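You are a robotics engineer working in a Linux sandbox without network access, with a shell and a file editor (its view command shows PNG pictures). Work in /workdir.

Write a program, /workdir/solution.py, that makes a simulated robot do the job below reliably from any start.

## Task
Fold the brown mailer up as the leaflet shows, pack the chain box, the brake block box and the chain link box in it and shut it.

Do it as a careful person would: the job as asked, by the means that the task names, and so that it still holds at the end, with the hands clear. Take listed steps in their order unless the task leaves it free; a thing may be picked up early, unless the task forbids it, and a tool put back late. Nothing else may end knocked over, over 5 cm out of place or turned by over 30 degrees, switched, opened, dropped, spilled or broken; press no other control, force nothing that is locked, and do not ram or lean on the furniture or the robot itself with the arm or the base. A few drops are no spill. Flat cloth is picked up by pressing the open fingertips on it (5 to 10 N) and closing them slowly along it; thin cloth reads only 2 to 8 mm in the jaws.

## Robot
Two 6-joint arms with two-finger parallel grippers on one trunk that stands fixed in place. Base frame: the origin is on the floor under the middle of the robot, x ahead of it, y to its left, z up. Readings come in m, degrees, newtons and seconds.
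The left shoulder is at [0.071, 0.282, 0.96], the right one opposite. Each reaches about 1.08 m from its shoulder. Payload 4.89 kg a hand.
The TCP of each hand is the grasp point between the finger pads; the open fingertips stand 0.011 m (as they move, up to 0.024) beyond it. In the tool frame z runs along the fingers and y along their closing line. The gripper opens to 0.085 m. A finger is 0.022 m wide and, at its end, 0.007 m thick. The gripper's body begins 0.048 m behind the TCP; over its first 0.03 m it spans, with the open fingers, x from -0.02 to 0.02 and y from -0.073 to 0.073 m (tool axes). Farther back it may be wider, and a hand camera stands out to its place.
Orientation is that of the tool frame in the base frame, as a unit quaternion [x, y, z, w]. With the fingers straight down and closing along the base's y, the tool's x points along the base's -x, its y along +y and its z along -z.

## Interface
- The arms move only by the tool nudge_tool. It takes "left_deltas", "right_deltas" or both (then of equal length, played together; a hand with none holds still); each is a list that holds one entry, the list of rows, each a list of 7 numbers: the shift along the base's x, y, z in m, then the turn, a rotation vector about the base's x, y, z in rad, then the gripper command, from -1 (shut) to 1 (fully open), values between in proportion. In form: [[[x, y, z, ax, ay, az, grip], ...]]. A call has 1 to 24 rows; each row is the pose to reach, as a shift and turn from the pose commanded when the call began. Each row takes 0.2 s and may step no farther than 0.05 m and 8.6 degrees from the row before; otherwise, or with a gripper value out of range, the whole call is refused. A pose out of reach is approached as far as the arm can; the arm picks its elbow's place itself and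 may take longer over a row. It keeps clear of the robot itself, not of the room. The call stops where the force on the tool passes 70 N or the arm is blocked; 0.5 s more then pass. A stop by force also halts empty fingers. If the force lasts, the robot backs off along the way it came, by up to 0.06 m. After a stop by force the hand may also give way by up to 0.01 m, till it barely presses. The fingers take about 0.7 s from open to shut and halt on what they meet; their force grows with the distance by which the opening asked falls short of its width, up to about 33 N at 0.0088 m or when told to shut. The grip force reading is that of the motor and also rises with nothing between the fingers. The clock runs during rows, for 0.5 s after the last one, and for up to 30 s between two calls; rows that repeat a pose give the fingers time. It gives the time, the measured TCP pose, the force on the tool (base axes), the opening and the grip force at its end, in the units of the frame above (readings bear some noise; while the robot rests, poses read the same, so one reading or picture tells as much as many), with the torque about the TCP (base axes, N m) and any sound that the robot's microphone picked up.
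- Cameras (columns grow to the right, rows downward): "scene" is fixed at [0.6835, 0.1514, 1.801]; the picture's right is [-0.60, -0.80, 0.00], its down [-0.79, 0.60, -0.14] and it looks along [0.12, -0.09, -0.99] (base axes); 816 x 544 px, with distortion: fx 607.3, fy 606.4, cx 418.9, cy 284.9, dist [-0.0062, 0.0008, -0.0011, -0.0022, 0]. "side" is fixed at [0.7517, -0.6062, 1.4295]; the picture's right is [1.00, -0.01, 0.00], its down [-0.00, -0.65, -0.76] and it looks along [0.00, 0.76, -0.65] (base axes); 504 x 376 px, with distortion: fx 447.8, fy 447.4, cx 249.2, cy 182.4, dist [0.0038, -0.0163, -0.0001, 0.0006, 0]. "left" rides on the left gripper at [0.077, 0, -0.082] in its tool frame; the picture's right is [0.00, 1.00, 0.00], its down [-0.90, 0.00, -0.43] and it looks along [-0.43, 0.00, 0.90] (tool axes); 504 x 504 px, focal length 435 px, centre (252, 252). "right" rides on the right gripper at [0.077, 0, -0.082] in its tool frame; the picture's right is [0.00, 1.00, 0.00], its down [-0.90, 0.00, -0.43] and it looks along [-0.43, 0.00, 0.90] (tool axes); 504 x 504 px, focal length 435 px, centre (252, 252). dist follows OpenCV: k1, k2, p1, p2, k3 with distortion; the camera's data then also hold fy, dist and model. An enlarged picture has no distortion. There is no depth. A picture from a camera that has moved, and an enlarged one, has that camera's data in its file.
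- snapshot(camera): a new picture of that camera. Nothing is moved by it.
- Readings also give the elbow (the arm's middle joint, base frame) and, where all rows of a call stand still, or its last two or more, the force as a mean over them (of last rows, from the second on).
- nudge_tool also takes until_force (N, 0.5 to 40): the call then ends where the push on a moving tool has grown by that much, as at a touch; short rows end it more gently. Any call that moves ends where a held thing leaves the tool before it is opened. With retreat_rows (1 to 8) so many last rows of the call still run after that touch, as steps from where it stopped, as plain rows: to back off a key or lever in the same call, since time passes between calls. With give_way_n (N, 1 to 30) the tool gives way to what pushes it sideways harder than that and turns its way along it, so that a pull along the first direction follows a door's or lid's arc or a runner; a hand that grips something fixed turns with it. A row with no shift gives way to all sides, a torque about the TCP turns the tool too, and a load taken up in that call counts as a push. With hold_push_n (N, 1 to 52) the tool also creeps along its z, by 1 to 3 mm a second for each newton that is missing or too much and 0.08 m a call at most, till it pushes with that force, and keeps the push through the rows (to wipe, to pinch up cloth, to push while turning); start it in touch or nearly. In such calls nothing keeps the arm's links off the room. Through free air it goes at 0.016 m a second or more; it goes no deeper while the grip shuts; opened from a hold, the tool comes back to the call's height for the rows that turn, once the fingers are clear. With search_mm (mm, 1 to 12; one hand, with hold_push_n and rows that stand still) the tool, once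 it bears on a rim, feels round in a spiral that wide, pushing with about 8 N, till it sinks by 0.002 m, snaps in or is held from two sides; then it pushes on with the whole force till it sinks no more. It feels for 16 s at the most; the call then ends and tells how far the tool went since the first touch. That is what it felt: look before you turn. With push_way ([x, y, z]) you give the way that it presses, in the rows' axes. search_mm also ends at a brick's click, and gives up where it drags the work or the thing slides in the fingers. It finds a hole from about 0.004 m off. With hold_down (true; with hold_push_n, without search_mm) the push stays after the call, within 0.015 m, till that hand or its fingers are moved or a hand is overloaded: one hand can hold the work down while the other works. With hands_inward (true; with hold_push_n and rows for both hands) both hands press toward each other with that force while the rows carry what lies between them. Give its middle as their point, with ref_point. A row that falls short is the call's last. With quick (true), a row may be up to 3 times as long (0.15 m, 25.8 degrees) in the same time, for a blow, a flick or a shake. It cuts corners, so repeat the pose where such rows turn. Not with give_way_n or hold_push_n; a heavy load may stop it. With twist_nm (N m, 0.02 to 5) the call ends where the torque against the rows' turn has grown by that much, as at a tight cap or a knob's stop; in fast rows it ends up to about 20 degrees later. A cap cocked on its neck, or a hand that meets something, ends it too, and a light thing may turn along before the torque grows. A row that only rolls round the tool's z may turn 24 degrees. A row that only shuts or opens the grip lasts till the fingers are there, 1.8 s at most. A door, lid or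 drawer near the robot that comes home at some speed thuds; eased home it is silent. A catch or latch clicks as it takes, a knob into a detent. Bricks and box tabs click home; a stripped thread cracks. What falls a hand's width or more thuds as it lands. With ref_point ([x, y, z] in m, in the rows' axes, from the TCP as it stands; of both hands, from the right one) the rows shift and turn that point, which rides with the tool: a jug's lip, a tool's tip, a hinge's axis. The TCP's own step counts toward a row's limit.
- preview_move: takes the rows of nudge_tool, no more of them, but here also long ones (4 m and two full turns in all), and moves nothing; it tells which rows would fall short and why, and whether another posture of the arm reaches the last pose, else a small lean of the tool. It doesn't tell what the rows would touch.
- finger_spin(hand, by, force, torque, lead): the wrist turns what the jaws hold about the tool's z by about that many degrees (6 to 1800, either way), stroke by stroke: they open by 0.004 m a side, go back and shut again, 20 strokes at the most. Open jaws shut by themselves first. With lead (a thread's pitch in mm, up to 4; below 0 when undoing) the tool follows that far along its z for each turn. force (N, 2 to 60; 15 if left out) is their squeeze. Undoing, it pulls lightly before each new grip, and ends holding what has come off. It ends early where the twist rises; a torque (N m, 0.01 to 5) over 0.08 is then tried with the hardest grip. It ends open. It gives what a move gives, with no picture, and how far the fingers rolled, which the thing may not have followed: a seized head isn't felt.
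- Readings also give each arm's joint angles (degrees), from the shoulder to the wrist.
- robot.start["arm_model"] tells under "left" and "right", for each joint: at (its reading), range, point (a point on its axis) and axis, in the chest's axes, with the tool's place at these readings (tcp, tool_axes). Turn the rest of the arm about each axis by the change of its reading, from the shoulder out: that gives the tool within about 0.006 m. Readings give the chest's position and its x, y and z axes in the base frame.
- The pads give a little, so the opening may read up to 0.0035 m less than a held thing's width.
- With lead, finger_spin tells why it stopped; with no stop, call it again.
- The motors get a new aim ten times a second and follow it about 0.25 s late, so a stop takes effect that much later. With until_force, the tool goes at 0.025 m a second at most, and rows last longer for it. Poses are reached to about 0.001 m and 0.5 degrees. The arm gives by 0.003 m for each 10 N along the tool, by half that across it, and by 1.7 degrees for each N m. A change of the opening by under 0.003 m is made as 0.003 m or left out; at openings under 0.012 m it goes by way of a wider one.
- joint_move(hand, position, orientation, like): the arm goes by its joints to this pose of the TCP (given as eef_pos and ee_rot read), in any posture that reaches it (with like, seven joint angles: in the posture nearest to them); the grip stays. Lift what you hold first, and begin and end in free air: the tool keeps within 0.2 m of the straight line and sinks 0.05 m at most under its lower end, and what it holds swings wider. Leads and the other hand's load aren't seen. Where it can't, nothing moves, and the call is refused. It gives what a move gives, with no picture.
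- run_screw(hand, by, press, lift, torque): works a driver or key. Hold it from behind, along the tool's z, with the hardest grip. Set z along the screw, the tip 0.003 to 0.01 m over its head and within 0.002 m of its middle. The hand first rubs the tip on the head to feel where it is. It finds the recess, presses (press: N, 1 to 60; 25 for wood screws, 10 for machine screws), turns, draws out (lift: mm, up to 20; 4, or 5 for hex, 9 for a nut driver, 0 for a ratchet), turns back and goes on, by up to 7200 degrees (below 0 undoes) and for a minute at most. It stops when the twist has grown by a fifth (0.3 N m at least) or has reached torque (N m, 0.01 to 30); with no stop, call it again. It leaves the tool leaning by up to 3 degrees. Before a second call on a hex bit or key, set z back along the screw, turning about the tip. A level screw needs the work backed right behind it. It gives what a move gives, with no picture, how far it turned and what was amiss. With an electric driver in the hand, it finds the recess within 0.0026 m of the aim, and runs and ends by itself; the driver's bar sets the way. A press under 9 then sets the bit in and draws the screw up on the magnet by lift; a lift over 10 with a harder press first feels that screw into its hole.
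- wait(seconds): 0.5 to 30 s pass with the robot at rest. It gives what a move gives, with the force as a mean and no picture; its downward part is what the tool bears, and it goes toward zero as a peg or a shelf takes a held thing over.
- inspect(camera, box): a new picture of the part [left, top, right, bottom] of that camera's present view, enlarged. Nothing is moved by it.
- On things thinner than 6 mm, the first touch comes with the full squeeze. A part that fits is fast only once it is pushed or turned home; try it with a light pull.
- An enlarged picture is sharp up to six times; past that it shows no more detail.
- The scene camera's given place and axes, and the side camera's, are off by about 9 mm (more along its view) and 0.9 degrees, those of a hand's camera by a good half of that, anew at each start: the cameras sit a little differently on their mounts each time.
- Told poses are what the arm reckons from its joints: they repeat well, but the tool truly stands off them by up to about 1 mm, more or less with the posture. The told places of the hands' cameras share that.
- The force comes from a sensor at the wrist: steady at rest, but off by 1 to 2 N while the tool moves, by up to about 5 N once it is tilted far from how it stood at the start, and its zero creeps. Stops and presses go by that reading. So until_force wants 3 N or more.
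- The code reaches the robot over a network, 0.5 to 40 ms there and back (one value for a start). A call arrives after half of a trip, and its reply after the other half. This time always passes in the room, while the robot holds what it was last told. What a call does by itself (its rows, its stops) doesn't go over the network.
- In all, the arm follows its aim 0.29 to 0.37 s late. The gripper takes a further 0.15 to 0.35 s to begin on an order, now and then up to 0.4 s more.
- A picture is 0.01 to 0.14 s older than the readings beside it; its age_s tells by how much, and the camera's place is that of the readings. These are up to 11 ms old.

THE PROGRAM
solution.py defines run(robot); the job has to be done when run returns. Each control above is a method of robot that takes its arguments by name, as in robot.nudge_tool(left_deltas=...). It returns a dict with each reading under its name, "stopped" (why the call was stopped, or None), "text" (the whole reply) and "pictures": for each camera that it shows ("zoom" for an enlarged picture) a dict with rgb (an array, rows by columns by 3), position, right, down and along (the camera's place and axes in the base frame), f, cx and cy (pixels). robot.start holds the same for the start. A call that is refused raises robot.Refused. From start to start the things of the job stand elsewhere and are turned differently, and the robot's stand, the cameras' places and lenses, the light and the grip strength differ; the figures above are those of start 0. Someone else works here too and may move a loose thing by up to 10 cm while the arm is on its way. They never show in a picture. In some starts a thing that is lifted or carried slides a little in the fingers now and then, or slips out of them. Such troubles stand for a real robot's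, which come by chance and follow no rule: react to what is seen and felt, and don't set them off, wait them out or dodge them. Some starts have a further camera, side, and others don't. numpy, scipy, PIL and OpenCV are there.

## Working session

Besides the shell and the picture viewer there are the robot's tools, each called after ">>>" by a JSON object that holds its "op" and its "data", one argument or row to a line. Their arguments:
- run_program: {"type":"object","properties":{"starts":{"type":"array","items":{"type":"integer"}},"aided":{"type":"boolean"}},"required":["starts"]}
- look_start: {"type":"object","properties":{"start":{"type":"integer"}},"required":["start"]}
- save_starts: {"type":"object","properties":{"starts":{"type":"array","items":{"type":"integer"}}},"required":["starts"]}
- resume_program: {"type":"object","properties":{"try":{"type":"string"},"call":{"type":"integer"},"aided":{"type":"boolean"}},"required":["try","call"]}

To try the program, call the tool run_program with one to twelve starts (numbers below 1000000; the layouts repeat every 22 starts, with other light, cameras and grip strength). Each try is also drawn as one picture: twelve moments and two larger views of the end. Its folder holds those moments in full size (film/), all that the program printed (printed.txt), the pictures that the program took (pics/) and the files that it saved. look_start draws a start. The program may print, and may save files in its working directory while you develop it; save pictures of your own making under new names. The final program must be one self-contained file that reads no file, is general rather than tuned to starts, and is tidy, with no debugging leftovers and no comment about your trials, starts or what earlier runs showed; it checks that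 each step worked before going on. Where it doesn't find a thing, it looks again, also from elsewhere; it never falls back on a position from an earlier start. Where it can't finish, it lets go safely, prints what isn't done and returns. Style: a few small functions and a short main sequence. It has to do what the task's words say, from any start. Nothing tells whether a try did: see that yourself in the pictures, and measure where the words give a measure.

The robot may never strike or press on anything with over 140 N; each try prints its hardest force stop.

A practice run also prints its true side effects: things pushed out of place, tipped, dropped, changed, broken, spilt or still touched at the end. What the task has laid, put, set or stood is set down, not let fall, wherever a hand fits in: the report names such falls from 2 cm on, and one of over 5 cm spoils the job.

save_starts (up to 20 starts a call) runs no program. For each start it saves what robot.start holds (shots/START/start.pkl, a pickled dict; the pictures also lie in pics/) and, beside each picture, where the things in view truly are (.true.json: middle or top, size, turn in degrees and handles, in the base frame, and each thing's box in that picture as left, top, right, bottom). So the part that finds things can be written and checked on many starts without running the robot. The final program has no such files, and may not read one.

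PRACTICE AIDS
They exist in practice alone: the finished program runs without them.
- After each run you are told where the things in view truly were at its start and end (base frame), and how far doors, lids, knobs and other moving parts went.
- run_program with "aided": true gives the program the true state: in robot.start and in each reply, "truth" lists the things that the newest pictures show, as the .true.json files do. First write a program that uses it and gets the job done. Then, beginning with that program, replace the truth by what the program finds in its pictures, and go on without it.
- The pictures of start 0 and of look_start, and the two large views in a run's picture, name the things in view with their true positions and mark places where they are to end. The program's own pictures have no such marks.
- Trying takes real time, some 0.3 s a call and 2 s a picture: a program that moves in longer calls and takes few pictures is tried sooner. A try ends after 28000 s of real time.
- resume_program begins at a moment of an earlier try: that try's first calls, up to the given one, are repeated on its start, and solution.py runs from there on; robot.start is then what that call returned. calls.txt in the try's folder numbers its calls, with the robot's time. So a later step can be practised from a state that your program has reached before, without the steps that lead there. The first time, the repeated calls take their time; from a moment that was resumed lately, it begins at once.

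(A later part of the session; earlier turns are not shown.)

```bash
cd /workdir; cat src/a_head.py src/b_model.py src/c_vision.py
```

```text
"""Fold the flat mailer, pack the three cartons in it and shut it.

Lengths are in mm and angles in degrees. The steps work in the mailer's frame:
its origin is on the table under the middle of the mailer's floor, X runs
toward the lid, Y to the left and Z up.
"""
import itertools
import re

import cv2
import numpy as np
from scipy.optimize import least_squares
from scipy.spatial.transform import Rotation as Rot

TABLE = 740.0
HANDS = ('left', 'right')
SIDE = {'left': 1, 'right': -1}
OTHER = {'left': 'right', 'right': 'left'}
EX, EY, EZ = np.eye(3)


class Failed(Exception):
    """A step did not work."""


# ---------------------------------------------------------------- geometry

def vec(*values):
    return np.array(values, float)


def unit(v):
    return np.asarray(v, float) / np.linalg.norm(v, axis=-1, keepdims=True)


def sin(angle):
    return np.sin(np.radians(angle))


def cos(angle):
    return np.cos(np.radians(angle))


def turn(axis, angle):
    return Rot.from_rotvec(unit(axis) * np.radians(angle))


def place(pose, points):
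    """Base coordinates of points given in a frame (x, y, yaw) on the table."""
    x, y, yaw = pose
    return np.asarray(points) @ turn(EZ, yaw).as_matrix().T + (x, y, TABLE)


def unplace(pose, points):
    x, y, yaw = pose
    return (points - vec(x, y, TABLE)) @ turn(EZ, yaw).as_matrix()


def rectangle(x0, x1, y0, y1):
    return np.array([(x0, y0), (x1, y0), (x1, y1), (x0, y1)], float)


def rim(outline, z, step):
    """Points round a convex outline at height z, and their outward normals."""
    points, normals = [], []
    for a, b in zip(outline, np.roll(outline, -1, 0)):
        normal = unit((b[1] - a[1], a[0] - b[0], 0))
        normal *= np.sign(normal[:2] @ (a - outline.mean(0)))
        count = round(np.linalg.norm(b - a) / step)
        points += [(*(a + (b - a) * (i + .5) / count), z) for i in range(count)]
        normals += [normal] * count
    return np.array(points), np.array(normals)


def within(outline, points, margin=0.0):
    """Which points lie in a convex outline that is grown by the margin."""
    normals = unit((np.roll(outline, -1, 0) - outline)[:, ::-1] * (1, -1))
    normals *= np.sign(normals[0] @ (outline[0] - outline.mean(0)))
    return (points[..., :2] @ normals.T < (outline * normals).sum(1) + margin).all(-1)


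# -------------------------------------------------------- the mailer's shape

def die_cut():
    """The flat blank's panels as name: (parent, way outward, crease's place, outline)."""
    half_tuck = [(238, 77), (282.5, 77), (291, 75.3), (298, 70.6), (302.8, 63.4), (304.5, 55)]
    ear = np.array([(57.5, 90), (126, 90), (124, 117), (110, 141), (62, 141), (58, 137)])
    wing = np.array([(131, 82), (134.5, 100), (142, 113), (156, 128), (178, 145), (209, 145), (231.5, 82)])
    inner = np.array([(-53.5, 173.1), (53.5, 173.1), (50.5, 242), (-50.5, 242)])
    panels = {
        'floor': (None, EX, 0, rectangle(-56.5, 56.5, -93.3, 93.3)),
        'front wall': ('floor', -EX, 56.5, rectangle(-127.5, -56.5, -90, 90)),
        'back wall': ('floor', EX, 56.5, rectangle(56.5, 129.6, -90, 90)),
        'lid': ('back wall', EX, 129.6, rectangle(129.6, 238, -82, 82)),
        'tuck flap': ('lid', EX, 238, np.array(half_tuck + [(x, -y) for x, y in half_tuck[::-1]]))}
    for side, s in SIDE.items():
        panels.update({
            f'{side} front ear': ('front wall', s * EY, 90, ear * (-1, s)),
            f'{side} back ear': ('back wall', s * EY, 90, ear * (1, s)),
            f'{side} wing': ('lid', s * EY, 82, wing * (1, s)),
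            f'{side} outer wall': ('floor', s * EY, 93.3, rectangle(-57.5, 57.5, s * 93.3, s * 166.3)),
            f'{side} wall top': (f'{side} outer wall', s * EY, 166.3,
                                 rectangle(-53.5, 53.5, s * 166.3, s * 173.1)),
            f'{side} inner wall': (f'{side} wall top', s * EY, 173.1, inner * (1, s))})
    return panels


CARD = 3.0
PANELS = die_cut()
SLOTS = [rectangle(x - 11.5, x + 11.5, y - 2.3, y + 2.3) for x in (-29.5, 29.5) for y in (-86, 86)]


def blank_rim(step):
    """Points and normals along the flat blank's outline."""
    points, normals = map(np.vstack, zip(*(rim(p[3], CARD, step) for p in PANELS.values())))
    free = ~np.any([within(p[3], points + 5 * normals) for p in PANELS.values()], 0)
    return points[free], normals[free]


def folded(folds):
    """Each panel's rotation and shift from where it lies in the flat blank."""
    moves = {None: (np.eye(3), np.zeros(3))}
    for name, (parent, way, crease, _) in PANELS.items():
        rotation, shift = moves[parent]
        fold = turn(np.cross(way, EZ), folds.get(name, 0)).as_matrix()
        pivot = way * crease + EZ * CARD / 2
        moves[name] = rotation @ fold, rotation @ (pivot - fold @ pivot) + shift
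    return moves


def panel_edges(name):
    """Middles and directions of short pieces of a panel's edges, and the crease that each lies on."""
    outlines = [PANELS[name][3]] + (SLOTS if name == 'floor' else [])
    middles, normals = map(np.vstack, zip(*(rim(o, z, 12) for o in outlines for z in (0, CARD))))
    creases = np.full(len(middles), -1)
    for i, (other, (parent, way, crease, outline)) in enumerate(PANELS.items()):
        if parent and name in (other, parent):
            creases[(abs(middles @ way - crease) < .1) & within(outline, middles, 1)] = i
    middles -= normals * ((creases >= 0) * middles[:, 2] / 2)[:, None]
    return middles, np.cross(EZ, normals), creases


EDGES = {name: panel_edges(name) for name in PANELS}


def visible_edges(moves, folds, eye):
    """The pieces of cut edges and of bent creases that no panel hides from the eye."""
    shown = np.array([abs(folds.get(name, 0)) > 25 for name in PANELS] + [True])
    pieces = [(middles[shown[creases]] @ moves[name][0].T + moves[name][1], ways[shown[creases]] @ moves[name][0].T)
              for name, (middles, ways, creases) in EDGES.items()]
    middles, ways = map(np.vstack, zip(*pieces))
    for name, (*_, outline) in PANELS.items():
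        rotation, shift = moves[name]
        near, far = (middles - shift) @ rotation, (eye - shift) @ rotation
        part = (CARD / 2 - near[:, 2]) / (far[2] - near[:, 2] + 1e-9)
        hidden = (part > 0) & (part < 1) & within(outline, near + part[:, None] * (far - near))
        middles, ways = middles[~hidden], ways[~hidden]
    return middles, ways


BOARD = 9.0
CARTONS = {'chain box': ((115, 52, 18), 'blue'),
           'brake block box': ((85, 48, 18), 'red'),
           'chain link box': ((66, 42, 17), 'green')}


# ------------------------------------------------------------------ vision

class View:
    """A picture with its camera; error is how that camera is off its given place."""

    def __init__(self, camera, data, error, gap=None):
        self.camera, self.data, self.error = camera, data, error
        self.rgb = np.asarray(data['rgb'], np.float32)
        self.shade = np.log(cv2.GaussianBlur(self.rgb.mean(2), (0, 0), .8) + 12)
        if gap is not None:
            rows, columns = np.indices(self.shade.shape)
            fingers = rows > np.where(abs(abs(columns - data['cx']) - 1.8 * gap) < 65, 265, 355)
            self.shade[fingers] = np.nan
        self.slope = np.dstack(np.gradient(self.shade)[::-1])

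    def stand(self):
        axes = np.array([self.data[k] for k in ('right', 'down', 'along')], float).T
        position = 1000 * np.asarray(self.data['position']) + axes @ self.error[:3]
        return position, axes @ Rot.from_rotvec(np.radians(self.error[3:])).as_matrix()

    def project(self, points):
        position, axes = self.stand()
        local = (points - position) @ axes
        x, y = np.moveaxis(local[..., :2] / np.maximum(local[..., 2:], 1), -1, 0)
        if self.data.get('dist') is not None:
            k1, k2, p1, p2, k3 = self.data['dist']
            r = x * x + y * y
            grow = 1 + r * (k1 + r * (k2 + r * k3))
            x, y = (x * grow + 2 * p1 * x * y + p2 * (r + 2 * x * x),
                    y * grow + 2 * p2 * x * y + p1 * (r + 2 * y * y))
        return np.stack([self.data['cx'] + self.data['f'] * x,
                         self.data['cy'] + self.data.get('fy', self.data['f']) * y], -1) - .5

    def sample(self, image, points):
        """The image's values at a grid of base points; NaN outside the picture."""
        pixels = self.project(points).astype(np.float32)
        return cv2.remap(image, pixels, None, cv2.INTER_LINEAR, borderValue=(np.nan,) * 3)


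def table_grid(x0, x1, y0, y1, step, height):
    """Level grid of base points; x grows along its columns and y along its rows."""
    x, y = np.meshgrid(np.arange(x0, x1, step), np.arange(y0, y1, step))
    return np.dstack([x, y, np.full(x.shape, TABLE + height)])


def slopes(image, faint):
    """Gradient of an image, its length levelled off toward 1 above faint."""
    slope = np.nan_to_num(np.dstack(np.gradient(image)[::-1]))
    return (slope / np.sqrt((slope ** 2).sum(2, keepdims=True) + faint ** 2)).astype(np.float32)


def best_fit(grid, field, stencil, yaws):
    """Slide and turn a stencil, which gives points and their weights for a yaw, over a field on the grid."""
    step, found = grid[0, 1, 0] - grid[0, 0, 0], []
    for yaw in yaws:
        points, weights = stencil(yaw)
        cells = np.rint(turn(EZ, yaw).apply(points)[:, :2] / step).astype(int)
        left, top = cells.min(0)
        image = np.zeros((*(np.ptp(cells, axis=0)[::-1] + 1), field.shape[2]), np.float32)
        np.add.at(image, (cells[:, 1] - top, cells[:, 0] - left), weights)
        _, score, _, (column, row) = cv2.minMaxLoc(cv2.matchTemplate(field, image, cv2.TM_CCORR))
        found.append((score, (*grid[row - top, column - left, :2], yaw)))
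    score, pose = max(found)
    return np.array(pose), score


def find_blank(view):
    """Pose of the pale flat blank anywhere on the table, and how well it matches."""
    grid = table_grid(200, 1350, -600, 900, 4, CARD)
    shade = view.sample(cv2.GaussianBlur(view.shade, (0, 0), 1), grid)
    points, normals = blank_rim(4)
    return best_fit(grid, slopes(cv2.GaussianBlur(shade, (0, 0), 1), .03),
                    lambda yaw: (points, -turn(EZ, yaw).apply(normals)[:, :2] / len(points)), range(-180, 180, 2))


def find_carton(view, name, level, middle, radius):
    """Pose of a carton that lies at this level near the middle, by its colour and outline; else None."""
    (length, width, height), colour = CARTONS[name]
    x, y = middle[:2]
    grid = table_grid(x - radius, x + radius, y - radius, y + radius, 1.5, level + height)
    red, green, blue = np.moveaxis(np.log(view.sample(cv2.GaussianBlur(view.rgb, (0, 0), .8), grid) + 12), 2, 0)
    tint = {'red': np.minimum(red + blue - 2 * green, red - blue),
            'green': np.minimum(green - red + .1, green - blue),
            'blue': np.minimum(blue - red, 2 * (blue - green))}[colour]
    across, along = np.moveaxis(slopes(cv2.GaussianBlur(red - blue, (0, 0), .8), .06), 2, 0)
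    field = np.dstack([across ** 2, along ** 2, 2 * across * along, np.nan_to_num(np.clip(tint / .15 - .4, 0, 1))])
    outline = rectangle(-length / 2, length / 2, -width / 2, width / 2)
    edge, normals = rim(outline, 0, 1.5)
    area = table_grid(-90, 90, -60, 60, 1.5, 0).reshape(-1, 3)
    face, ring = within(outline, area), within(outline, area, 24) & ~within(outline, area, 10)
    weights = np.zeros((len(edge) + len(area), 4))
    weights[len(edge):, 3] = face / face.sum() - 2 * ring / ring.sum()

    def stencil(yaw):
        a, b, _ = turn(EZ, yaw).apply(normals).T
        weights[:len(edge), :3] = np.column_stack([a * a, b * b, a * b]) / len(edge)
        return np.vstack([edge, area]), weights

    return best_fit(grid, field, stencil, range(0, 180, 2))


def trace(view, points, normals, span):
    """Pixels where the picture darkens most along the normals, and which of them are clear."""
    offsets = np.linspace(-span, span, 81)
    shade = view.sample(view.shade, points[:, None] + offsets[:, None] * normals[:, None])
    size = np.linalg.norm(view.project(points + normals) - view.project(points), axis=1) * span / 40
    drop = -cv2.GaussianBlur(np.gradient(shade, axis=1), (41, 1), .6 / np.median(size)) / size[:, None]
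    peak = np.nan_to_num(drop).argmax(1)
    clear = (drop.max(1) > .03) & (peak % 80 > 0)
    return view.project(points + offsets[peak, None] * normals), clear


def calibrate(views):
    """Fit the cameras' errors and the flat blank's pose together to its outline; gives the pose."""
    points, normals = blank_rim(4)
    found = [(view, *find_blank(view)) for view in views]
    pose = np.median([place for _, place, _ in found], 0)
    poses = {view: own for view, own, _ in found if (abs(own - pose) < (70, 70, 8)).all()}
    if {view.camera for view in poses} < {'scene', *HANDS} or len(poses) < len(views) - 2:
        raise Failed('the cameras do not agree on where the blank lies')
    errors = {view.camera: view.error for view in poses}

    def misfit(values):
        terms = []
        for (camera, error), value in zip(errors.items(), values[3:].reshape(-1, 6)):
            error[:] = value
            terms.append(value / (4, 4, 8, .4, .4, .4) * (2 if camera in HANDS else 1))
        for view, pixels, across, clear in traces:
            terms.append(((view.project(place(values[:3], points[clear])) - pixels) * across).sum(1))
        return np.concatenate(terms)

    for span, scale in ((9, 4), (5, 1), (3, .5)):
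        traces = []
        for view, own in poses.items():
            edge, outward = place(own, points), turn(EZ, own[2]).apply(normals)
            pixels, clear = trace(view, edge, outward, span)
            along = unit(view.project(edge + np.cross(EZ, outward)) - view.project(edge))
            traces.append((view, pixels[clear], along[clear, ::-1] * (1, -1), clear))
        values = np.concatenate([pose, *errors.values()])
        for loss in ('soft_l1', 'cauchy'):
            values = least_squares(misfit, values, loss=loss, f_scale=scale, x_scale='jac').x
        misfit(values)
        pose = values[:3]
        poses = dict.fromkeys(poses, pose)
    return pose


def contrast(view, middles, ways):
    """How plainly each piece of edge shows in the picture: above 0 if it does, below 0 if not."""
    pixels = view.project(middles)
    step = view.project(middles + 2.5 * ways) - pixels
    slope = sum(cv2.remap(view.slope, (pixels + k * step).astype(np.float32), None, cv2.INTER_LINEAR,
                          borderValue=(np.nan,) * 2) for k in range(-2, 3)) / 5
    across = abs((slope * unit(step + 1e-9)[..., ::-1] * (1, -1)).sum(-1))
    return np.nan_to_num(across / np.hypot(np.linalg.norm(slope, axis=-1), .04)) ** 2 - .2 * np.isfinite(across)


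def match(views, pose, folds, offsets=np.zeros((1, 3))):
    """How much of the folded mailer's edges the views show, for each offset from the pose."""
    moves, total = folded(folds), 0
    for view in views:
        middles, ways = visible_edges(moves, folds, unplace(pose, view.stand()[0]))
        middles = place(pose, middles) + offsets[:, None]
        total += contrast(view, middles, turn(EZ, pose[2]).apply(ways)).sum(1) * (1 if view.camera in HANDS else .6)
    return total


def fit_pose(views, pose, folds, span, step, turns):
    offsets = table_grid(-span, span + .1, -span, span + .1, step, -TABLE).reshape(-1, 3)
    scores = np.array([match(views, pose + EZ * yaw, folds, offsets) for yaw in turns])
    i, j = np.unravel_index(scores.argmax(), scores.shape)
    return pose + offsets[j] + EZ * turns[i]


def fit_fold(views, pose, folds, name, angles):
    """The best of the angles for one crease; without evidence it stays near the expected one."""
    expected = folds.get(name, 0)
    return max(angles, key=lambda a: match(views, pose, {**folds, name: a})[0] - min(1.5, abs(a - expected) / 8))


def fit_mailer(views, pose, folds, locked, unsure):
    """Fit the mailer's pose and its loose folds; the unsure ones are searched over their whole range."""
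    folds = dict(folds)
    pose = fit_pose(views, pose, folds, 15, 2.5, np.arange(-4.5, 5, 1.5))
    for name in unsure:
        folds[name] = fit_fold(views, pose, folds, name, np.arange(-36, 110, 1.5))
    for step in (1.2, .5):
        for name in folds:
            if name not in locked:
                folds[name] = fit_fold(views, pose, folds, name, folds[name] + step * np.arange(-5, 6))
        pose = fit_pose(views, pose, folds, 4 * step, step, step * np.arange(-1.5, 2, .5))
    return pose, folds


def find_table_edge(view, y):
    """The x of the table's front edge near y, where the grey floor gives way to wood."""
    grid = table_grid(450, 800, y - 400, y + 250, 1, 0)[::10]
    warmth = view.sample(view.rgb[..., 0] - view.rgb[..., 2], grid)
    rise = np.nan_to_num(np.gradient(cv2.GaussianBlur(warmth, (15, 1), 2), axis=1))
    return grid[0, np.median(rise, 0).argmax(), 0]
```

```bash
cd /workdir; cat src/d_rig.py src/e_steps.py
```

```text
# ---------------------------------------------------------------- the robot

def aim(fingers, camera_side):
    """Tool orientation from the way the fingers point and the side the camera is on."""
    z = unit(fingers)
    y = unit(np.cross(z, camera_side))
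    return Rot.from_matrix(np.column_stack([np.cross(y, z), y, z]))


DOWN = aim(-EZ, -EX)


def leaning(hand, across, ahead=0):
    """Fingers down, tilted toward the other hand and away from the robot."""
    return turn(EY, -ahead) * turn(EX, -SIDE[hand] * across) * DOWN


def finger_length(gap):
    """How far the fingertips stand beyond the TCP."""
    return np.interp(gap, (0, 15, 25, 40, 55, 70, 85), (24, 24.2, 24, 22.7, 20.4, 16.7, 11))


def at(tip=None, rot=None, gap=None):
    """A waypoint for the fingertips in the mailer's frame; what is left out stays as it is."""
    return None if tip is None else np.array(tip, float), rot, gap


def jaws(gap, rows=3):
    """Waypoints that set the opening and give the fingers time."""
    return [at(gap=gap)] * rows


class Rig:
    """The robot, with what it knows of its cameras and of the mailer."""

    def __init__(self, robot):
        self.robot, self.reply = robot, robot.start
        self.pose, self.folds = np.zeros(3), {}
        self.errors = {camera: np.zeros(6) for camera in robot.start['pictures']}
        self.tcp, self.rot = {}, {}
        self.gap = {hand: min(85, self.opening(hand)) for hand in HANDS}
        self.clicks = 0
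        for hand in HANDS:
            self.sync(hand)

    @property
    def frame(self):
        return turn(EZ, self.pose[2])

    def opening(self, hand):
        return 1000 * self.reply[f'{hand}_opening']

    def force(self, hand):
        return self.frame.inv().apply(self.reply[f'{hand}_ft_force'])

    def sync(self, hand):
        """Work out the commanded pose from the readings, allowing for the arm's give."""
        force = np.array(self.reply[f'{hand}_ft_force'])
        rot = self.rot[hand] = Rot.from_quat(self.reply[f'{hand}_ee_rot'])
        give = rot.apply(rot.inv().apply(force) * (.29, .29, .5)) * (np.linalg.norm(force) > 4)
        self.tcp[hand] = 1000 * np.array(self.reply[f'{hand}_eef_pos']) - give

    def aimed(self, hand):
        """The waypoint that the hand was last sent to."""
        tip = self.tcp[hand] + self.rot[hand].apply(EZ * finger_length(self.gap[hand]))
        return unplace(self.pose, tip), self.frame.inv() * self.rot[hand], self.gap[hand]

    def tip(self, hand):
        """Where the fingertips are measured to be."""
        fingers = Rot.from_quat(self.reply[f'{hand}_ee_rot']).apply(EZ * finger_length(self.opening(hand)))
        return unplace(self.pose, 1000 * np.array(self.reply[f'{hand}_eef_pos']) + fingers)

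    def rows(self, paths, speed, spin):
        """Cut the hands' paths into rows of (TCP, orientation, opening) in the base frame."""
        rows, here = [], {hand: self.aimed(hand) for hand in paths}
        for goals in itertools.zip_longest(*paths.values(), fillvalue=at()):
            there = {hand: [old if new is None else new for old, new in zip(here[hand], goal)]
                     for hand, goal in zip(paths, goals)}
            swing = {hand: (there[hand][1] * here[hand][1].inv()).as_rotvec() for hand in paths}
            seconds = max(max(np.linalg.norm(there[hand][0] - here[hand][0]) / speed,
                              np.degrees(np.linalg.norm(swing[hand])) / spin) for hand in paths)
            count = max(1, int(np.ceil(seconds / .2 - 1e-6)))
            for t in np.arange(1, count + 1) / count:
                row = {}
                for hand in paths:
                    tip, gap = (here[hand][i] + t * (there[hand][i] - here[hand][i]) for i in (0, 2))
                    rot = self.frame * Rot.from_rotvec(t * swing[hand]) * here[hand][1]
                    row[hand] = place(self.pose, tip) - rot.apply(EZ * finger_length(gap)), rot, gap
                rows.append(row)
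            here = there
        return rows

    def send(self, rows, options):
        deltas = {f'{hand}_deltas': [[
            [*((tcp - self.tcp[hand]) / 1000).tolist(), *(rot * self.rot[hand].inv()).as_rotvec().tolist(),
             float(np.clip(gap / 42.5 - 1, -1, 1))] for tcp, rot, gap in (row[hand] for row in rows)]]
            for hand in rows[0]}
        self.reply = self.robot.nudge_tool(**deltas, **options)
        self.clicks += sum(line.count('click') for line in re.findall('heard:.*', self.reply['text']))
        for hand, last in rows[-1].items():
            self.tcp[hand], self.rot[hand], self.gap[hand] = last

    def move(self, paths, speed=150, spin=40, **options):
        """Move hands through their waypoints. False tells that an awaited touch ended the move."""
        rows, restarts = self.rows(paths, speed, spin), 0
        while rows:
            self.send(rows[:24], options)
            text, done = self.reply['text'], 24
            if self.reply['stopped'] or 'out of reach' in text:
                for hand in paths:
                    self.sync(hand)
                if 'as much as was asked' in text:
                    return False
                if 'held thing' not in text or restarts > 5:
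                    raise Failed(f"the arm was stopped ({self.reply['stopped'] or 'out of reach'})")
                done, restarts = int(re.search(r'in row (\d+)', text)[1]) - 1, restarts + 1
            rows = rows[done:]
        for hand in paths:
            off = np.linalg.norm(self.tip(hand) - self.aimed(hand)[0])
            if 'hold_push_n' in options or off > 2.2 and np.linalg.norm(self.force(hand)) < 4:
                self.sync(hand)
        return True

    def go(self, hand, *path, **options):
        return self.move({hand: path}, **options)

    def shift(self, hand, by, **options):
        return self.go(hand, at(self.aimed(hand)[0] + by), **options)

    def press(self, hand, force, rows=5, gap=None, **options):
        self.go(hand, *jaws(gap, rows), hold_push_n=force, push_way=[0, 0, -1], **options)

    def wait(self, seconds):
        self.reply = self.robot.wait(seconds=seconds)

    def snapshot(self, camera):
        data = self.robot.snapshot(camera=camera)['pictures'][camera]
        return View(camera, data, self.errors[camera], self.gap.get(camera))

    def close_up(self, camera, middle, radius):
        """An enlarged view from a fixed camera of the surroundings of a base point."""
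        whole = View(camera, self.robot.start['pictures'][camera], self.errors[camera])
        size = whole.data['f'] * radius / np.linalg.norm(middle - whole.stand()[0])
        box = np.clip(whole.project(middle) + vec(-size, size)[:, None], 0, whole.shade.shape[::-1])
        reply = self.robot.inspect(camera=camera, box=box.astype(int).ravel().tolist())
        return View(camera, reply['pictures']['zoom'], self.errors[camera])


def viewpoint(target, rot, distance):
    """The waypoint at which a hand's camera sees the target, above the shut fingers, from this far."""
    camera, sight = vec(77, 0, -82), vec(-.24, 0, .97)
    return at(target + rot.apply(EZ * finger_length(0) - camera - sight * distance), rot, 0)


def lookout(hand):
    """A hand's resting place in front of the mailer, from where its camera sees all of it."""
    s = SIDE[hand]
    return viewpoint(vec(10, s * 30, 40), turn(EZ, -s * 40) * leaning(hand, 0, 20), 430)


# ------------------------------------------------------- looking and holding

def park(rig, hands):
    """Take the hands out of the overhead camera's view of the table."""
    rig.move({hand: [at(unplace(rig.pose, vec(450, 50 + SIDE[hand] * 480, TABLE + 300)), rig.frame.inv() * DOWN, 0)]
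              for hand in hands}, speed=220)


def survey(rig):
    """Find the blank, and calibrate the cameras on it."""
    park(rig, HANDS)
    pose, _ = find_blank(rig.snapshot('scene'))
    views = [rig.close_up(camera, place(pose, EX * 80), 300) for camera in rig.errors if camera not in HANDS]
    rig.pose = vec(*pose[:2], 0)
    for hand, stations in (('left', ((20, 130, 0, 0), (20, -130, 0, 0), (60, 0, 60, -14), (40, 0, -90, 5))),
                           ('right', ((40, 0, 70, 28), (20, -130, 0, 15)))):
        for x, y, yaw, ahead in stations:
            rig.go(hand, viewpoint(vec(x, y, 0), turn(EZ, yaw) * leaning(hand, 0, ahead), 380), at(), speed=220)
            views.append(rig.snapshot(hand))
        park(rig, [hand])
    rig.pose = calibrate(views)


def pin(rig, hand, x, y, rot, force=30):
    """Hold the floor down with the shut fingers."""
    rig.go(hand, at((x, y, 45), rot, 0), at((x, y, 13)))
    rig.press(hand, force, 7, hold_down=True)
    eased = rig.aimed(hand)[0] + rig.force(hand) * (.3, .3, 0)
    rig.go(hand, *[at(eased)] * 3, hold_push_n=force, push_way=[0, 0, -1], hold_down=True)


def clamp(rig, hand):
    """Hold the box by the finished side wall on this hand's side."""
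    s = SIDE[hand]
    rig.go(hand, at((-70, s * 130, 120), leaning(hand, 0, 35), 30), at((-60, s * 90, 100)), at((-25, s * 90, 50)))
    rig.go(hand, *jaws(0))
    rig.press(hand, 12, hold_down=True)


def unclamp(rig, hand):
    tip = rig.tip(hand)
    rig.go(hand, at(tip), *jaws(24, 2), at(tip + (-35, 0, 55)), at(tip + (-45, SIDE[hand] * 50, 75)))


def slide_blank(rig, goal):
    """Drag the blank to the goal under the open fingertips."""
    rig.go('left', at((0, 0, 60), DOWN, 85), at((0, 0, 8)))
    rig.press('left', 12, 4)
    height = TABLE + rig.aimed('left')[0][2]
    x, y, yaw = rig.pose
    aside = max(y, goal[1])
    stations = ((x, aside, yaw), (goal[0], aside, goal[2]), goal)
    rig.go('left', *[at(unplace(rig.pose, vec(*to[:2], height)), turn(EZ, to[2] - yaw) * DOWN) for to in stations],
           hold_push_n=12, speed=80, spin=25)
    rig.shift('left', EZ * 30)
    rig.pose = vec(*goal)


# ------------------------------------------------------------------ folding

def raise_back_wall(rig, hand):
    """Tip the blank over the table's edge, get a finger under the tuck flap and swing it over."""
    def under_flap(angle):
        slip = np.interp(angle, (0, 45, 90, 130), (25, 22, 12, 0))
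        return at((56.5 + 197 * cos(angle) + 13 * sin(min(angle, 90)), 59, 1.5 + 197 * sin(angle) - slip))

    scoop = turn(EZ, 13) * leaning('left', 62) * turn(EZ, -30)
    rig.move({'left': [at((100, 150, 120), DOWN, 0), at((250, 125, 50), scoop), at((250, 115, 26))],
              'right': [at((-124, -60, 120), leaning('right', 25, 10), 0), at((-124, -30, 60)), at((-124, -30, 12))]})
    rig.go('right', at((-124, -30, -7)), speed=20)
    rig.go('left', at((250, 59, 26)), speed=80)
    rig.move({'left': [at((252, 59, 18))], 'right': [at((-124, -30, 15))]}, speed=20)
    slanted = aim((1, .35, -1.1), -EX)
    rig.go('right', at((-60, -10, 60), slanted))
    pin(rig, 'right', -31, 0, slanted)
    rig.go('left', *map(under_flap, (*range(20, 131, 10), 134)))
    rig.go('left', *map(under_flap, range(130, 45, -10)))
    rig.shift('left', EY * 160)
    rig.go('left', at((0, 230, 200)))


def raise_front_wall(rig, hand):
    def outside(angle, radius=55):
        rot = leaning(hand, 0, np.interp(angle, (40, 100), (35, 0)))
        face = vec(-56.5, 45, 1.5) + turn(EY, angle).apply((-radius, 0, -1.5))
        return at(face + rot.apply(EX * 11), rot, 0)

    rig.go(hand, at((-160, 45, 60)), outside(10, 82), outside(-9, 82), outside(-10, 70))
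    rig.go(hand, *[outside(angle, np.interp(angle, (0, 40), (64, 55))) for angle in range(1, 142, 10)])
    rig.wait(10)
    rig.go(hand, *map(outside, (120, 100, 80, 65)), outside(60, 95))


def fold_ear(rig, hand, end):
    """Sweep an ear in past square; end is -1 for the front one and 1 for the back one."""
    s = SIDE[hand]

    def sweep(x, y, swivel=0, z=18):
        return at((end * x, s * y, z), turn(EZ, s * end * swivel) * leaning(hand, 56), 0)

    rig.go(hand, sweep(40, 200, 0, 130), sweep(95, 185, 0, 40), sweep(95, 126))
    rig.go(hand, sweep(62, 126), sweep(42, 120), sweep(28, 106, 10), sweep(22, 88, 15), sweep(22, 70, 18),
           sweep(28, 55, 18), sweep(38, 46, 18), speed=80)
    rig.wait(1.5)
    rig.go(hand, sweep(28, 55, 18), sweep(22, 70, 18), sweep(24, 120, 10), sweep(30, 185, 0, 40), sweep(0, 200, 0, 130))


def crease_inner_wall(rig, hand):
    """Lift the inner wall by friction on its edge, and push it over so that it stays upright."""
    s = SIDE[hand]
    inward = -s * EY
    rig.go(hand, at((0, s * 258, 60), aim(-EZ, inward), 0), at((0, s * 258, 5)))
    rig.go(hand, at((0, s * 258, -4)), until_force=3, speed=10)
    rig.go(hand, at((0, s * 256, rig.tip(hand)[2] + .4)))
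    rig.go(hand, *[at()] * 6, hold_push_n=5, push_way=rig.frame.apply(inward).tolist())
    start = rig.aimed(hand)[0]
    flap = vec(0, s * 71, -1.5)

    def on_edge(angle):
        return at(start - flap + turn(s * EX, angle).apply(flap + inward * 2.5 * min(1, angle / 6)))

    def on_face(angle, radius=52):
        return at(start + (0, -s * 69, 2.5) + turn(s * EX, angle).apply((0, s * radius, -1.5)))

    rig.go(hand, *map(on_edge, (1.5, 3, 5, 8, 12, 16, 20, 25, 30, 36, 42, 48, 54, 60, 68, 76)))
    rig.go(hand, on_face(86, 62), on_face(95, 54), *map(on_face, np.linspace(105, 160, 6)), speed=60)
    rig.wait(8)
    rig.go(hand, on_face(130), on_face(100), on_face(70, 55), on_face(60, 100), on_face(70, 140))


def hold_back_wall(rig):
    """Pull the back wall upright by its left ear, and hold the box down by that ear."""
    def on_ear(angle, back=0, gap=0):
        tilt, rot = turn(EY, 90 - angle), leaning('left', 0, 16)
        return at(vec(56.5, 0, 1.5) + tilt.apply(vec(-24, 90, 9) - rot.apply(EZ * back)), tilt * rot, gap)

    angle = rig.folds['back wall']
    rig.go('left', at((20, 200, 130), DOWN), on_ear(angle, 85, 30), on_ear(angle, 30, 30), *jaws(12, 2), on_ear(angle, 0, 12))
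    rig.go('left', *jaws(0))
    rig.go('left', *[on_ear(a, -1) for a in np.linspace(angle, 92, 5)])
    rig.press('left', 25, 7, hold_down=True)
    rig.folds['back wall'] = 90


def right_front_wall(rig):
    """Push the front wall upright."""
    rig.go('right', at((-110, -120, 110), leaning('right', 20), 0), at((-110, -65, 55)), at((-70, -65, 55)))
    rig.go('right', at((-110, -65, 55)))


def raise_outer_wall(rig, hand):
    """Pinch the upright inner wall and lift the outer wall by it."""
    s = SIDE[hand]

    def pinch(angle, gap=0, back=0):
        across = 10 - .6 * angle
        crease = vec(-15, s * (93.3 + 80 * cos(angle)), 1.5 + 80 * sin(angle))
        return at(crease + turn(EX, -s * across).apply(EZ * (45 + back)), leaning(hand, across, 13), gap)

    rig.go(hand, pinch(0, 40, 60), pinch(0, 40))
    rig.go(hand, *jaws(0))
    rig.go(hand, *map(pinch, (5, 10, 20, 30, 40, 50)), speed=40)
    rig.wait(3)
    rig.go(hand, pinch(40), pinch(30))
    rig.go(hand, *jaws(30, 2), pinch(30, 30, 50))


def roll_side(rig, hand):
    """Push the outer wall upright with one finger, then squeeze the inner wall down over the ears."""
    s = SIDE[hand]

    def outer_finger(y, z, across, gap):
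        rot = leaning(hand, across, 10)
        return at(vec(-8, s * y, z) - rot.apply(EY * s * gap / 2), rot, gap)

    rig.go(hand, outer_finger(240, 120, 20, 58), outer_finger(225, 35, 55, 70), outer_finger(160, 28, 55, 70))
    rig.go(hand, outer_finger(140, 45, 55, 70), outer_finger(118, 57, 52, 66), outer_finger(96, 58, 45, 58), speed=100)
    rig.go(hand, outer_finger(96, 56, 30, 58), outer_finger(96, 53, 15, 56), outer_finger(96, 50, 0, 50))
    for gap in (35, 22, 14, 10, 6):
        rig.go(hand, outer_finger(min(95.5, 90 + gap / 2), 46, 0, gap), at(), speed=40)
    rot = leaning(hand, 0, 15)
    rig.go(hand, *jaws(15, 2), at((-5, s * 89, 46), rot), at((0, s * 88.5, 14)), speed=60)
    rig.go(hand, at((0, s * 90, 13), rot, 0), *jaws(0))


def prop_front_wall(rig):
    """Let the ear go and keep the front wall upright, so that its ear is out of the wall top's way."""
    tip = rig.tip('left')
    rig.go('left', at(tip + EZ * 2), *jaws(14, 2), at(tip + (-20, 0, 82)), at((-90, 60, 90)),
           *[at((x, 60, 55)) for x in (-88, -78, -72, -68, -65)], speed=240)


def lock_side(rig, hand):
    """Press the wall's top down with the palm till its tabs click into the floor's slots."""
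    for force in (30, 40, 50):
        rig.press(hand, force)
    rig.press(hand, 45, 8, gap=20)
    rig.go(hand, at((0, SIDE[hand] * 90, 46)))
    rig.folds.update({name: 90 for name in PANELS if 'wall' in name and OTHER[hand] not in name})
    rig.folds.update({f'{hand} {end} ear': 90 for end in ('front', 'back')})


# ------------------------------------------------------------------ the lid

LID_CREASE = vec(57.5, 0, 74.6)
LID = 108.4


def upward(angle):
    """The direction that is tilted from straight up toward the front by this angle."""
    return vec(-sin(angle), 0, cos(angle))


def crease_tuck_flap(rig, hand):
    s = SIDE[hand]

    def pinch(lid, flap, depth=32, gap=0):
        along = upward(lid + flap)
        return at(LID_CREASE + LID * upward(lid) + depth * along + EY * s * 30, aim(-along, s * EY), gap)

    rig.go(hand, at((-30, s * 110, 260)), pinch(0, 0, 100, 60), pinch(0, 0, gap=60))
    rig.go(hand, *jaws(0, 4))
    rig.go(hand, *[pinch(-38 * t, 108 * t) for t in np.linspace(.1, 1, 10)])
    rig.wait(6)
    rig.go(hand, pinch(-30, 85), pinch(-22, 65))
    rig.go(hand, *jaws(40, 2), pinch(-22, 65, 100, 40))


def crease_wing(rig, hand):
    s, tilt = SIDE[hand], turn(EY, 20)

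    def sweep(out, y, swivel=0, up=40):
        return at(LID_CREASE + tilt.apply((-out, s * y, up)), tilt * turn(EZ, s * swivel) * leaning(hand, 62), 0)

    rig.go(hand, sweep(40, 200, 0, 70), sweep(-35, 185), sweep(-35, 129))
    rig.go(hand, sweep(-10, 129), sweep(5, 126), sweep(19, 118), sweep(31, 103, 10), sweep(35, 82, 15),
           sweep(35, 63, 18), sweep(28, 48, 18), sweep(16, 39, 18), speed=80)
    rig.wait(1.5)
    rig.go(hand, sweep(28, 48, 18), sweep(35, 63, 18), sweep(33, 114, 10), sweep(40, 200, 0, 70))


def shut_lid(rig, hand):
    """Straddle the fold between lid and tuck flap, steer the flap in and press the lid home."""
    s = SIDE[hand]
    crease = LID_CREASE + EY * s * 15

    def straddle(lid, flap, slack=0, above=0):
        ahead = np.clip(lid + flap - 146, 0, 25)
        across, off_lid = upward(ahead - 90), upward(lid - 90)
        front = (LID * upward(lid) + 43 * upward(lid + flap)
                 + upward(lid + flap - 90) * (1.5 + above + 7 * max(0, cos(lid + flap))))
        gap = min(85, (1.5 - front @ off_lid) / (across @ off_lid) + slack)
        return at(crease + front + across * gap / 2, aim(-upward(ahead), s * EY), gap)

    def on_lid(lid, ahead):
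        rear = 66 * upward(lid) + 1.5 * upward(lid - 90)
        return at(crease + rear - upward(ahead - 90) * 42.5, aim(-upward(ahead), s * EY), 85)

    rig.go(hand, at((20, s * 150, 270)), straddle(-17, 63, 50, 35), straddle(-17, 63, 50, 4))
    rig.go(hand, straddle(-18, 72, 50), straddle(-16, 85, 50), straddle(-8, 100, 40), straddle(5, 112, 25),
           straddle(8, 112), speed=25)
    rig.go(hand, *[straddle(lid, 113) for lid in (20, 30, 40, 50, 57)], straddle(64, 110), speed=25)
    rig.go(hand, on_lid(64, 25), on_lid(72, 18), on_lid(80, 10), on_lid(86, 4), on_lid(92, 0), speed=15)
    rig.wait(3)
    rig.shift(hand, EZ * 60)


# ------------------------------------------------------------------ packing

PAN_AXIS = vec(60, -420)


def grasp(rig, name, pose):
    """Waypoints over and round a carton; at the end of the arm's reach the hand leans outward."""
    outward = vec(*pose[:2] - PAN_AXIS, 0)
    lean = max(0, np.linalg.norm(outward) - 900) / 5
    rot = rig.frame.inv() * turn(np.cross(outward, EZ), lean) * turn(EZ, (pose[2] + 70) % 180 - 70) * DOWN
    tip, gap = unplace(rig.pose, place(pose, EZ * (BOARD + 9))), CARTONS[name][0][1] + 22
    return at(tip - rot.apply(EZ * 75), rot, gap), at(tip, rot, gap)


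def pack(rig, name, level, yaw):
    width = CARTONS[name][0][1]
    park(rig, ['right'])
    pose = find_carton(rig, rig.snapshot('scene'), name)
    over, around = grasp(rig, name, pose)
    rig.go('right', over, at())
    pose = find_carton(rig, rig.snapshot('right'), name)
    over, around = grasp(rig, name, pose)
    rig.go('right', over, around, speed=60)
    rig.go('right', *jaws(width - 4))
    rig.go('right', at(over[0]))
    rot = turn(EZ, yaw) * DOWN
    rig.go('right', at((-12, -170, 115), rot), at((-8, 0, 115)), at((0, 0, level + 45)))
    rig.go('right', at((0, 0, level + 5)), until_force=3, speed=15)
    rig.go('right', at(rig.tip('right'), gap=width + 8), at(), at())
    rig.go('right', at((-8, 0, 110)), at())
    find_carton(rig, rig.snapshot('right'), name)
    rig.go('right', at((-30, -120, 130)))
```

```bash
cd /workdir; cat exp.py src/z_dev.py mk.sh L; cat t2.py t3.py dv.py ed.py
```

```text
def look(rig,hand,tag=''):
    rig.go(hand,lookout(hand),at())
    views=[rig.snapshot(hand)]+[rig.close_up(c,place(rig.pose,(20,0,40)),230) for c in rig.errors if c not in HANDS]
    dump(rig,views,tag); rig.pose=rig.robot.true_pose(); rig.folds=rig.robot.true_folds()
def need(rig,n,a):
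    if rig.folds[n]<a: raise Failed(n)
def find_carton(rig,view,name):
    dump(rig,[view],'carton',name=name); t=rig.robot.truth[name]; return vec(t['centre'][0]*1000,t['centre'][1]*1000,t['yaw'])
_cal=calibrate
def calibrate(views):
    dump(RIG,views,'cal'); return _cal(views)
def main(rig):
    survey(rig); say(rig.pose,rig.robot.true_pose(),rig.errors)
    v=rig.snapshot('scene'); x=find_table_edge(v,rig.pose[1])+76
    board=np.vstack([place(find_carton(rig,v,n),rim(rectangle(-85,85,-50,50),0,10)[0]) for n in CARTONS])
    y=max(215,*(board[:,1]+np.interp(board[:,0]-x,(80,160),(270,175)))); goal=vec(x,y,0); say('goal',goal)
    for i in range(3):
        if (abs(rig.pose-goal)<(6,10,3)).all(): break
        way=goal-rig.pose; slide_blank(rig,goal+np.clip(way*.15,-10,10)); look(rig,'left','flat')
    raise_back_wall(rig,'left'); look(rig,'left','back'); need(rig,'back wall',45)
    rig.shift('right',EZ*30); R=leaning('right',35,5); rig.go('right',at((-20,-10,50)),at((20,-20,50),R)); pin(rig,'right',25,-20,R); look(rig,'left','pin')
    raise_front_wall(rig,'left'); look(rig,'left','front')
    for h in HANDS:
        if h=='right':
            rig.shift('right',EZ*80); rig.move({'left':[at((-30,150,130),leaning('left',20),0)],'right':[at((0,-190,120))]}); rig.go('left',at((0,10,110))); pin(rig,'left',0,8,leaning('left',20)); look(rig,h,'pin')
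        for e in (-1,1): fold_ear(rig,h,e); look(rig,h,'ear')
        crease_inner_wall(rig,h); look(rig,h,'inner'); need(rig,h+' inner wall',70)
    rig.shift('left',EZ*110); look(rig,'right','free'); hold_back_wall(rig); look(rig,'right','earheld'); right_front_wall(rig)
    raise_outer_wall(rig,'right'); look(rig,'right','outer'); roll_side(rig,'right'); prop_front_wall(rig); lock_side(rig,'right')
    rig.go('right',*jaws(0)); rig.press('right',15,hold_down=True); rig.go('left',at((-95,60,55))); look(rig,'left','locked'); need(rig,'right wall top',80)
    raise_outer_wall(rig,'left'); look(rig,'left','outer'); roll_side(rig,'left'); lock_side(rig,'left'); unclamp(rig,'left'); look(rig,'left','locked'); need(rig,'left wall top',80)
    y=PAN_AXIS[1]+np.sqrt(880**2-(rig.pose[0]-PAN_AXIS[0])**2)
    rig.go('right',at(rig.tip('right'))); by=vec(0,min(0,y-rig.pose[1]),0); rig.shift('right',rig.frame.inv().apply(by),speed=60); rig.pose+=by; rig.press('right',15,hold_down=True); look(rig,'left','moved')
    crease_tuck_flap(rig,'left'); look(rig,'left','tuck'); clamp(rig,'left'); unclamp(rig,'right'); look(rig,'right','clamp')
    for n,l,a in zip(CARTONS,(3,21,39),(90,0,0)): pack(rig,n,l,a)
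    look(rig,'right','packed'); crease_wing(rig,'right'); look(rig,'right','wing'); clamp(rig,'right'); unclamp(rig,'left'); look(rig,'left','clamp')
    crease_wing(rig,'left'); look(rig,'left','wing'); unclamp(rig,'right'); look(rig,'right','free'); shut_lid(rig,'left'); look(rig,'left','shut')
def run(robot):
    global RIG
    RIG=rig=Rig(robot)
    try: main(rig)
    except (Failed,robot.Refused) as e: say('FAILED',e)


# ---- dev only
import sys, pickle, time as _time
np.set_printoptions(precision=1, suppress=True, linewidth=200)
def say(*a):
    with open('log.txt', 'a') as f: print(*a, file=f)
def short(n): return ''.join(w[0] for w in n.replace('brown mailer ','').replace('lid wing','wing').split())
class Spy:
    def __init__(s, robot):
        s.r=robot; s.start=robot.start; s.Refused=robot.Refused; s.n=0; s.state={}; s.rig=None; s.truth={}; s.note(robot.start)
    def note(s,r):
        for t in r.get('truth',[]): s.truth[t['name']]=dict(t,call=s.n)
    def true_pose(s):
        m=s.truth.get('brown mailer')
        return m and vec(m['centre'][0]*1000,m['centre'][1]*1000,(m['yaw']+270)%360-180)
    def true_folds(s): return {k[13:].replace('lid wing','wing'):t['now'] for k,t in s.truth.items() if 'now' in t}
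    def __getattr__(s, name):
        def call(**kw):
            r=getattr(s.r,name)(**kw); s.n+=1; s.note(r); g=s.rig
            f=sys._getframe(1)
            while 'self' in f.f_locals or f.f_code.co_name.startswith('<'): f=f.f_back
            o=f"{s.n} {f.f_code.co_name}:{f.f_lineno-f.f_code.co_firstlineno}"+('' if name=='nudge_tool' else ' '+name[:4]+' '+kw.get('camera',''))
            j=lambda v:','.join(str(round(x)) for x in v)
            if g and 'left_eef_pos' in r:
                old=g.reply; g.reply=r
                for h in HANDS:
                    if h+'_deltas' in kw or np.linalg.norm(g.force(h))>40:
                        o+=f" {h[0].upper()}({j(g.tip(h))})"+(f" F({j(g.force(h))})" if np.linalg.norm(g.force(h))>2.5 else '')+(f" o{g.opening(h):.1f}" if g.opening(h)>.5 else '')
                g.reply=old
            n={short(k):str(round(v)) for k,v in s.true_folds().items()}
            if g and s.truth.get('brown mailer'):
                p=s.true_pose(); n['M']=j(unplace(g.pose,vec(*p[:2],TABLE))[:2])+f",{p[2]-g.pose[2]:.0f}".replace('-0','0')+(f"t{s.truth['brown mailer']['tilt']}" if s.truth['brown mailer']['tilt'] else '')
            o+=''.join(f' {k}={v}' for k,v in sorted(n.items()) if s.state.get(k,'0')!=v); s.state.update(n)
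            if name in ('nudge_tool','wait','joint_move'):
                extra=[l for l in r['text'].split('\n') if not l.startswith(('left_','right_','chest','time','stops so','truth')) and 'joints allow' not in l]
                if extra: o+=' >> '+' | '.join(extra)[:160]
            say(o)
            for c,p in r.get('pictures',{}).items(): p['call']=s.n
            return r
        return call
def dump(g,views,tag,**more):
    s=g.robot
    pickle.dump(dict(views=[(v.camera,{**v.data,'rgb':cv2.imencode('.png',v.data['rgb'])[1]},v.error.copy()) for v in views],pose=g.pose,folds=dict(g.folds),
        true_pose=s.true_pose(),true_folds=s.true_folds(),truth=s.truth,hands={h:g.aimed(h) for h in HANDS},**more),open(f'v_{s.n:03}_{tag}.pkl','wb'))
_Rig=Rig
class Rig(_Rig):
    def __init__(s,robot):
        spy=Spy(robot); super().__init__(spy); spy.rig=s
#!/bin/sh
# mk.sh: final build; mk.sh dev: with logging; mk.sh exp: with logging and exp.py's run
cd /workdir; case "$1" in dev) cat src/[a-z]_*.py;; exp) cat src/[a-z]_*.py exp.py;; *) cat src/[a-y]_*.py;; esac > solution.py
#!/bin/sh
# L [n] [first call] [last call]: logs of the last n runs without picture lines
for d in $(ls -d /workdir/runs/* | sort -V | tail -${1:-1}); do echo "== $d"; awk -v a=${2:-0} -v b=${3:-9999} '{if($1+0>0)n=$1+0} n>=a&&n<=b' $d/log.txt | grep -v ' insp [a-z]*$\| snap [a-z]*$'; done
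from dv import *
rng=np.random.default_rng(1); E=[]
for f in sorted(glob.glob(sys.argv[1])):
    if 'cal' in f or 'carton' in f: continue
    d=load(f); tp,tf=d['true_pose'],d['true_folds']; V=d['views']
    locked=[k for h in HANDS if tf.get(h+' wall top',0)>80 for k in PANELS if ('wall' in k or 'ear' in k) and OTHER[h] not in k]
    if not locked: continue
    tf={k:90 if k in locked else tf[k] for k in PANELS if k in locked or k in tf and 'top' not in k and (abs(tf[k])>3 or k=='lid')}
    unsure=[k for k in tf if k not in locked and abs(tf[k]-d['folds'].get(k,0))>15]
    p0,f0=tp+rng.uniform(-1,1,3)*(8,8,3),{k:v+rng.uniform(-4,4)*(k not in locked) for k,v in tf.items()}
    e=[]
    for W in (V[:1],V[1:2],V,V[:2]): p,fo=fit_mailer(W,p0,f0,locked,unsure); e.append(p-tp)
    E.append(e)
    print(f.split('/v_')[1][:-4],p-tp,{short(k):round(fo[k]-tf[k]) for k in tf if abs(fo[k]-tf[k])>3},end=' | ')
print(np.sqrt(np.mean(np.square(E),0)),abs(np.array(E)).max(0))
from dv import *
from truth import *
def err(p,t): e=p-vec(t['centre'][0]*1000,t['centre'][1]*1000,t['yaw']); e[2]=(e[2]+90)%180-90; return e
for f in sorted(glob.glob('runs/063*/v_*carton*')):
    d=load(f); v=d['views'][0]; t=d['truth'][d['name']]; t0=time.time()
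    p,s=find_carton(v,d['name'],t['centre'][2]*1000-749,np.array(t['centre'])*1000 if v.camera in HANDS else (830,-130),190 if v.camera in HANDS else 400)
    print(f[-14:-11],v.camera[0],short(d['name']),err(p,t),round(s,2),end=' | ')
print(time.time()-t0); S=[]
for s in range(40):
    st=start(s); T=things(s); v=View('scene',st['pictures']['scene'],np.zeros(6)); m=T['brown mailer']
    off=find_blank(v)[0]-vec(m['centre'][0]*1000,m['centre'][1]*1000,m['yaw']+90)
    for n in CARTONS:
        p,sc=find_carton(v,n,9,(830,-130),400); e=err(p-off,T[n])
        w=View('scene',{**v.data},v.error); px=v.project(vec(*p[:2],767)).astype(int); w.rgb=cv2.inpaint(v.data['rgb'],cv2.circle(np.zeros(v.shade.shape,np.uint8),tuple(map(int,px)),42,1,-1),3,0).astype(np.float32) if s%3==0 else None
        S.append((sc,find_carton(w,n,9,(830,0),560)[1] if s%3==0 else 0))
        if abs(e).max()>22 or sc<.8: print(s,n,e,sc)
S=np.array(S).reshape(-1,3,2); print(S[...,0].min(0)*100,S[...,1].max(0)*100)
import glob,pickle,time,sys
exec(''.join(open(f).read() for f in sorted(glob.glob('/workdir/src/[a-y]_*.py'))))
np.set_printoptions(precision=1,suppress=True,linewidth=200)
def load(f):
    d=pickle.load(open(f,'rb')); E={}
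    d['views']=[View(c,{**D,'rgb':cv2.imdecode(D['rgb'],1)},E.setdefault(c,e),d['hands'][c][2] if c in HANDS else None) for c,D,e in d['views']]; d['errors']=E
    return d
def show(v,pts=(),k=1,gamma=.7):
    im=cv2.resize((255*(v.rgb/255)**gamma).astype(np.uint8)[...,::-1],None,fx=k,fy=k,interpolation=cv2.INTER_CUBIC)
    for P,c in zip(pts,((255,0,0),(0,0,255),(0,255,0))):
        for p in (v.project(P)+.5)*k-.5:
            if abs(p).max()<5000: cv2.circle(im,tuple(np.rint(p*16).astype(int)),12,c,-1,cv2.LINE_AA,4)
    return im
def sheet(ims,n=3,names=()):
    H=max(i.shape[0] for i in ims);W=max(i.shape[1] for i in ims)
    ims=[np.pad(i,((0,H-i.shape[0]),(0,W-i.shape[1]),(0,0))) for i in ims]
    for i,t in zip(ims,names): cv2.putText(i,str(t),(4,16),0,.5,(0,255,255),1)
    while len(ims)%n: ims.append(ims[0]*0)
    cv2.imwrite('/workdir/tmp/m.jpg',np.vstack([np.hstack(ims[i:i+n]) for i in range(0,len(ims),n)]))
def spare(hand,tip,rot,gap=0):
    s=SIDE[hand]; z=rot.apply(EZ); W=tip-z*(242.2+finger_length(gap))-vec(60,s*420,960)
    a=np.arctan2(W[1],W[0])+s*np.arcsin(127/np.hypot(*W[:2])); n=vec(-np.sin(a),np.cos(a),0)
    W4=W-100*unit(np.cross(z,n)); return 817-np.linalg.norm(W4-n*(W4@n))
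def short(n): return ''.join(w[0] for w in n.split())
def overlay(v,pose,folds,k=1):
    return show(v,[place(pose,visible_edges(folded(folds),folds,unplace(pose,v.stand()[0]))[0])],k)
import glob
def sub(old,new,f=None):
    fs=[f] if f else [x for x in sorted(glob.glob('/workdir/src/*.py'))+['/workdir/exp.py'] if old in open(x).read()]
    assert len(fs)==1,(old,fs)
    s=open(fs[0]).read(); assert s.count(old)==1,(old,s.count(old)); open(fs[0],'w').write(s.replace(old,new))
def func(name,new):
    import re
    for f in sorted(glob.glob('/workdir/src/[a-y]*.py')):
        s=open(f).read(); m=re.search(rf'^def {name}\(.*?\n\n\n',s,re.S|re.M)
        if m: open(f,'w').write(s[:m.start()]+(new.strip('\n')+'\n\n\n' if new else '')+s[m.end():]); return
    raise KeyError(name)
```

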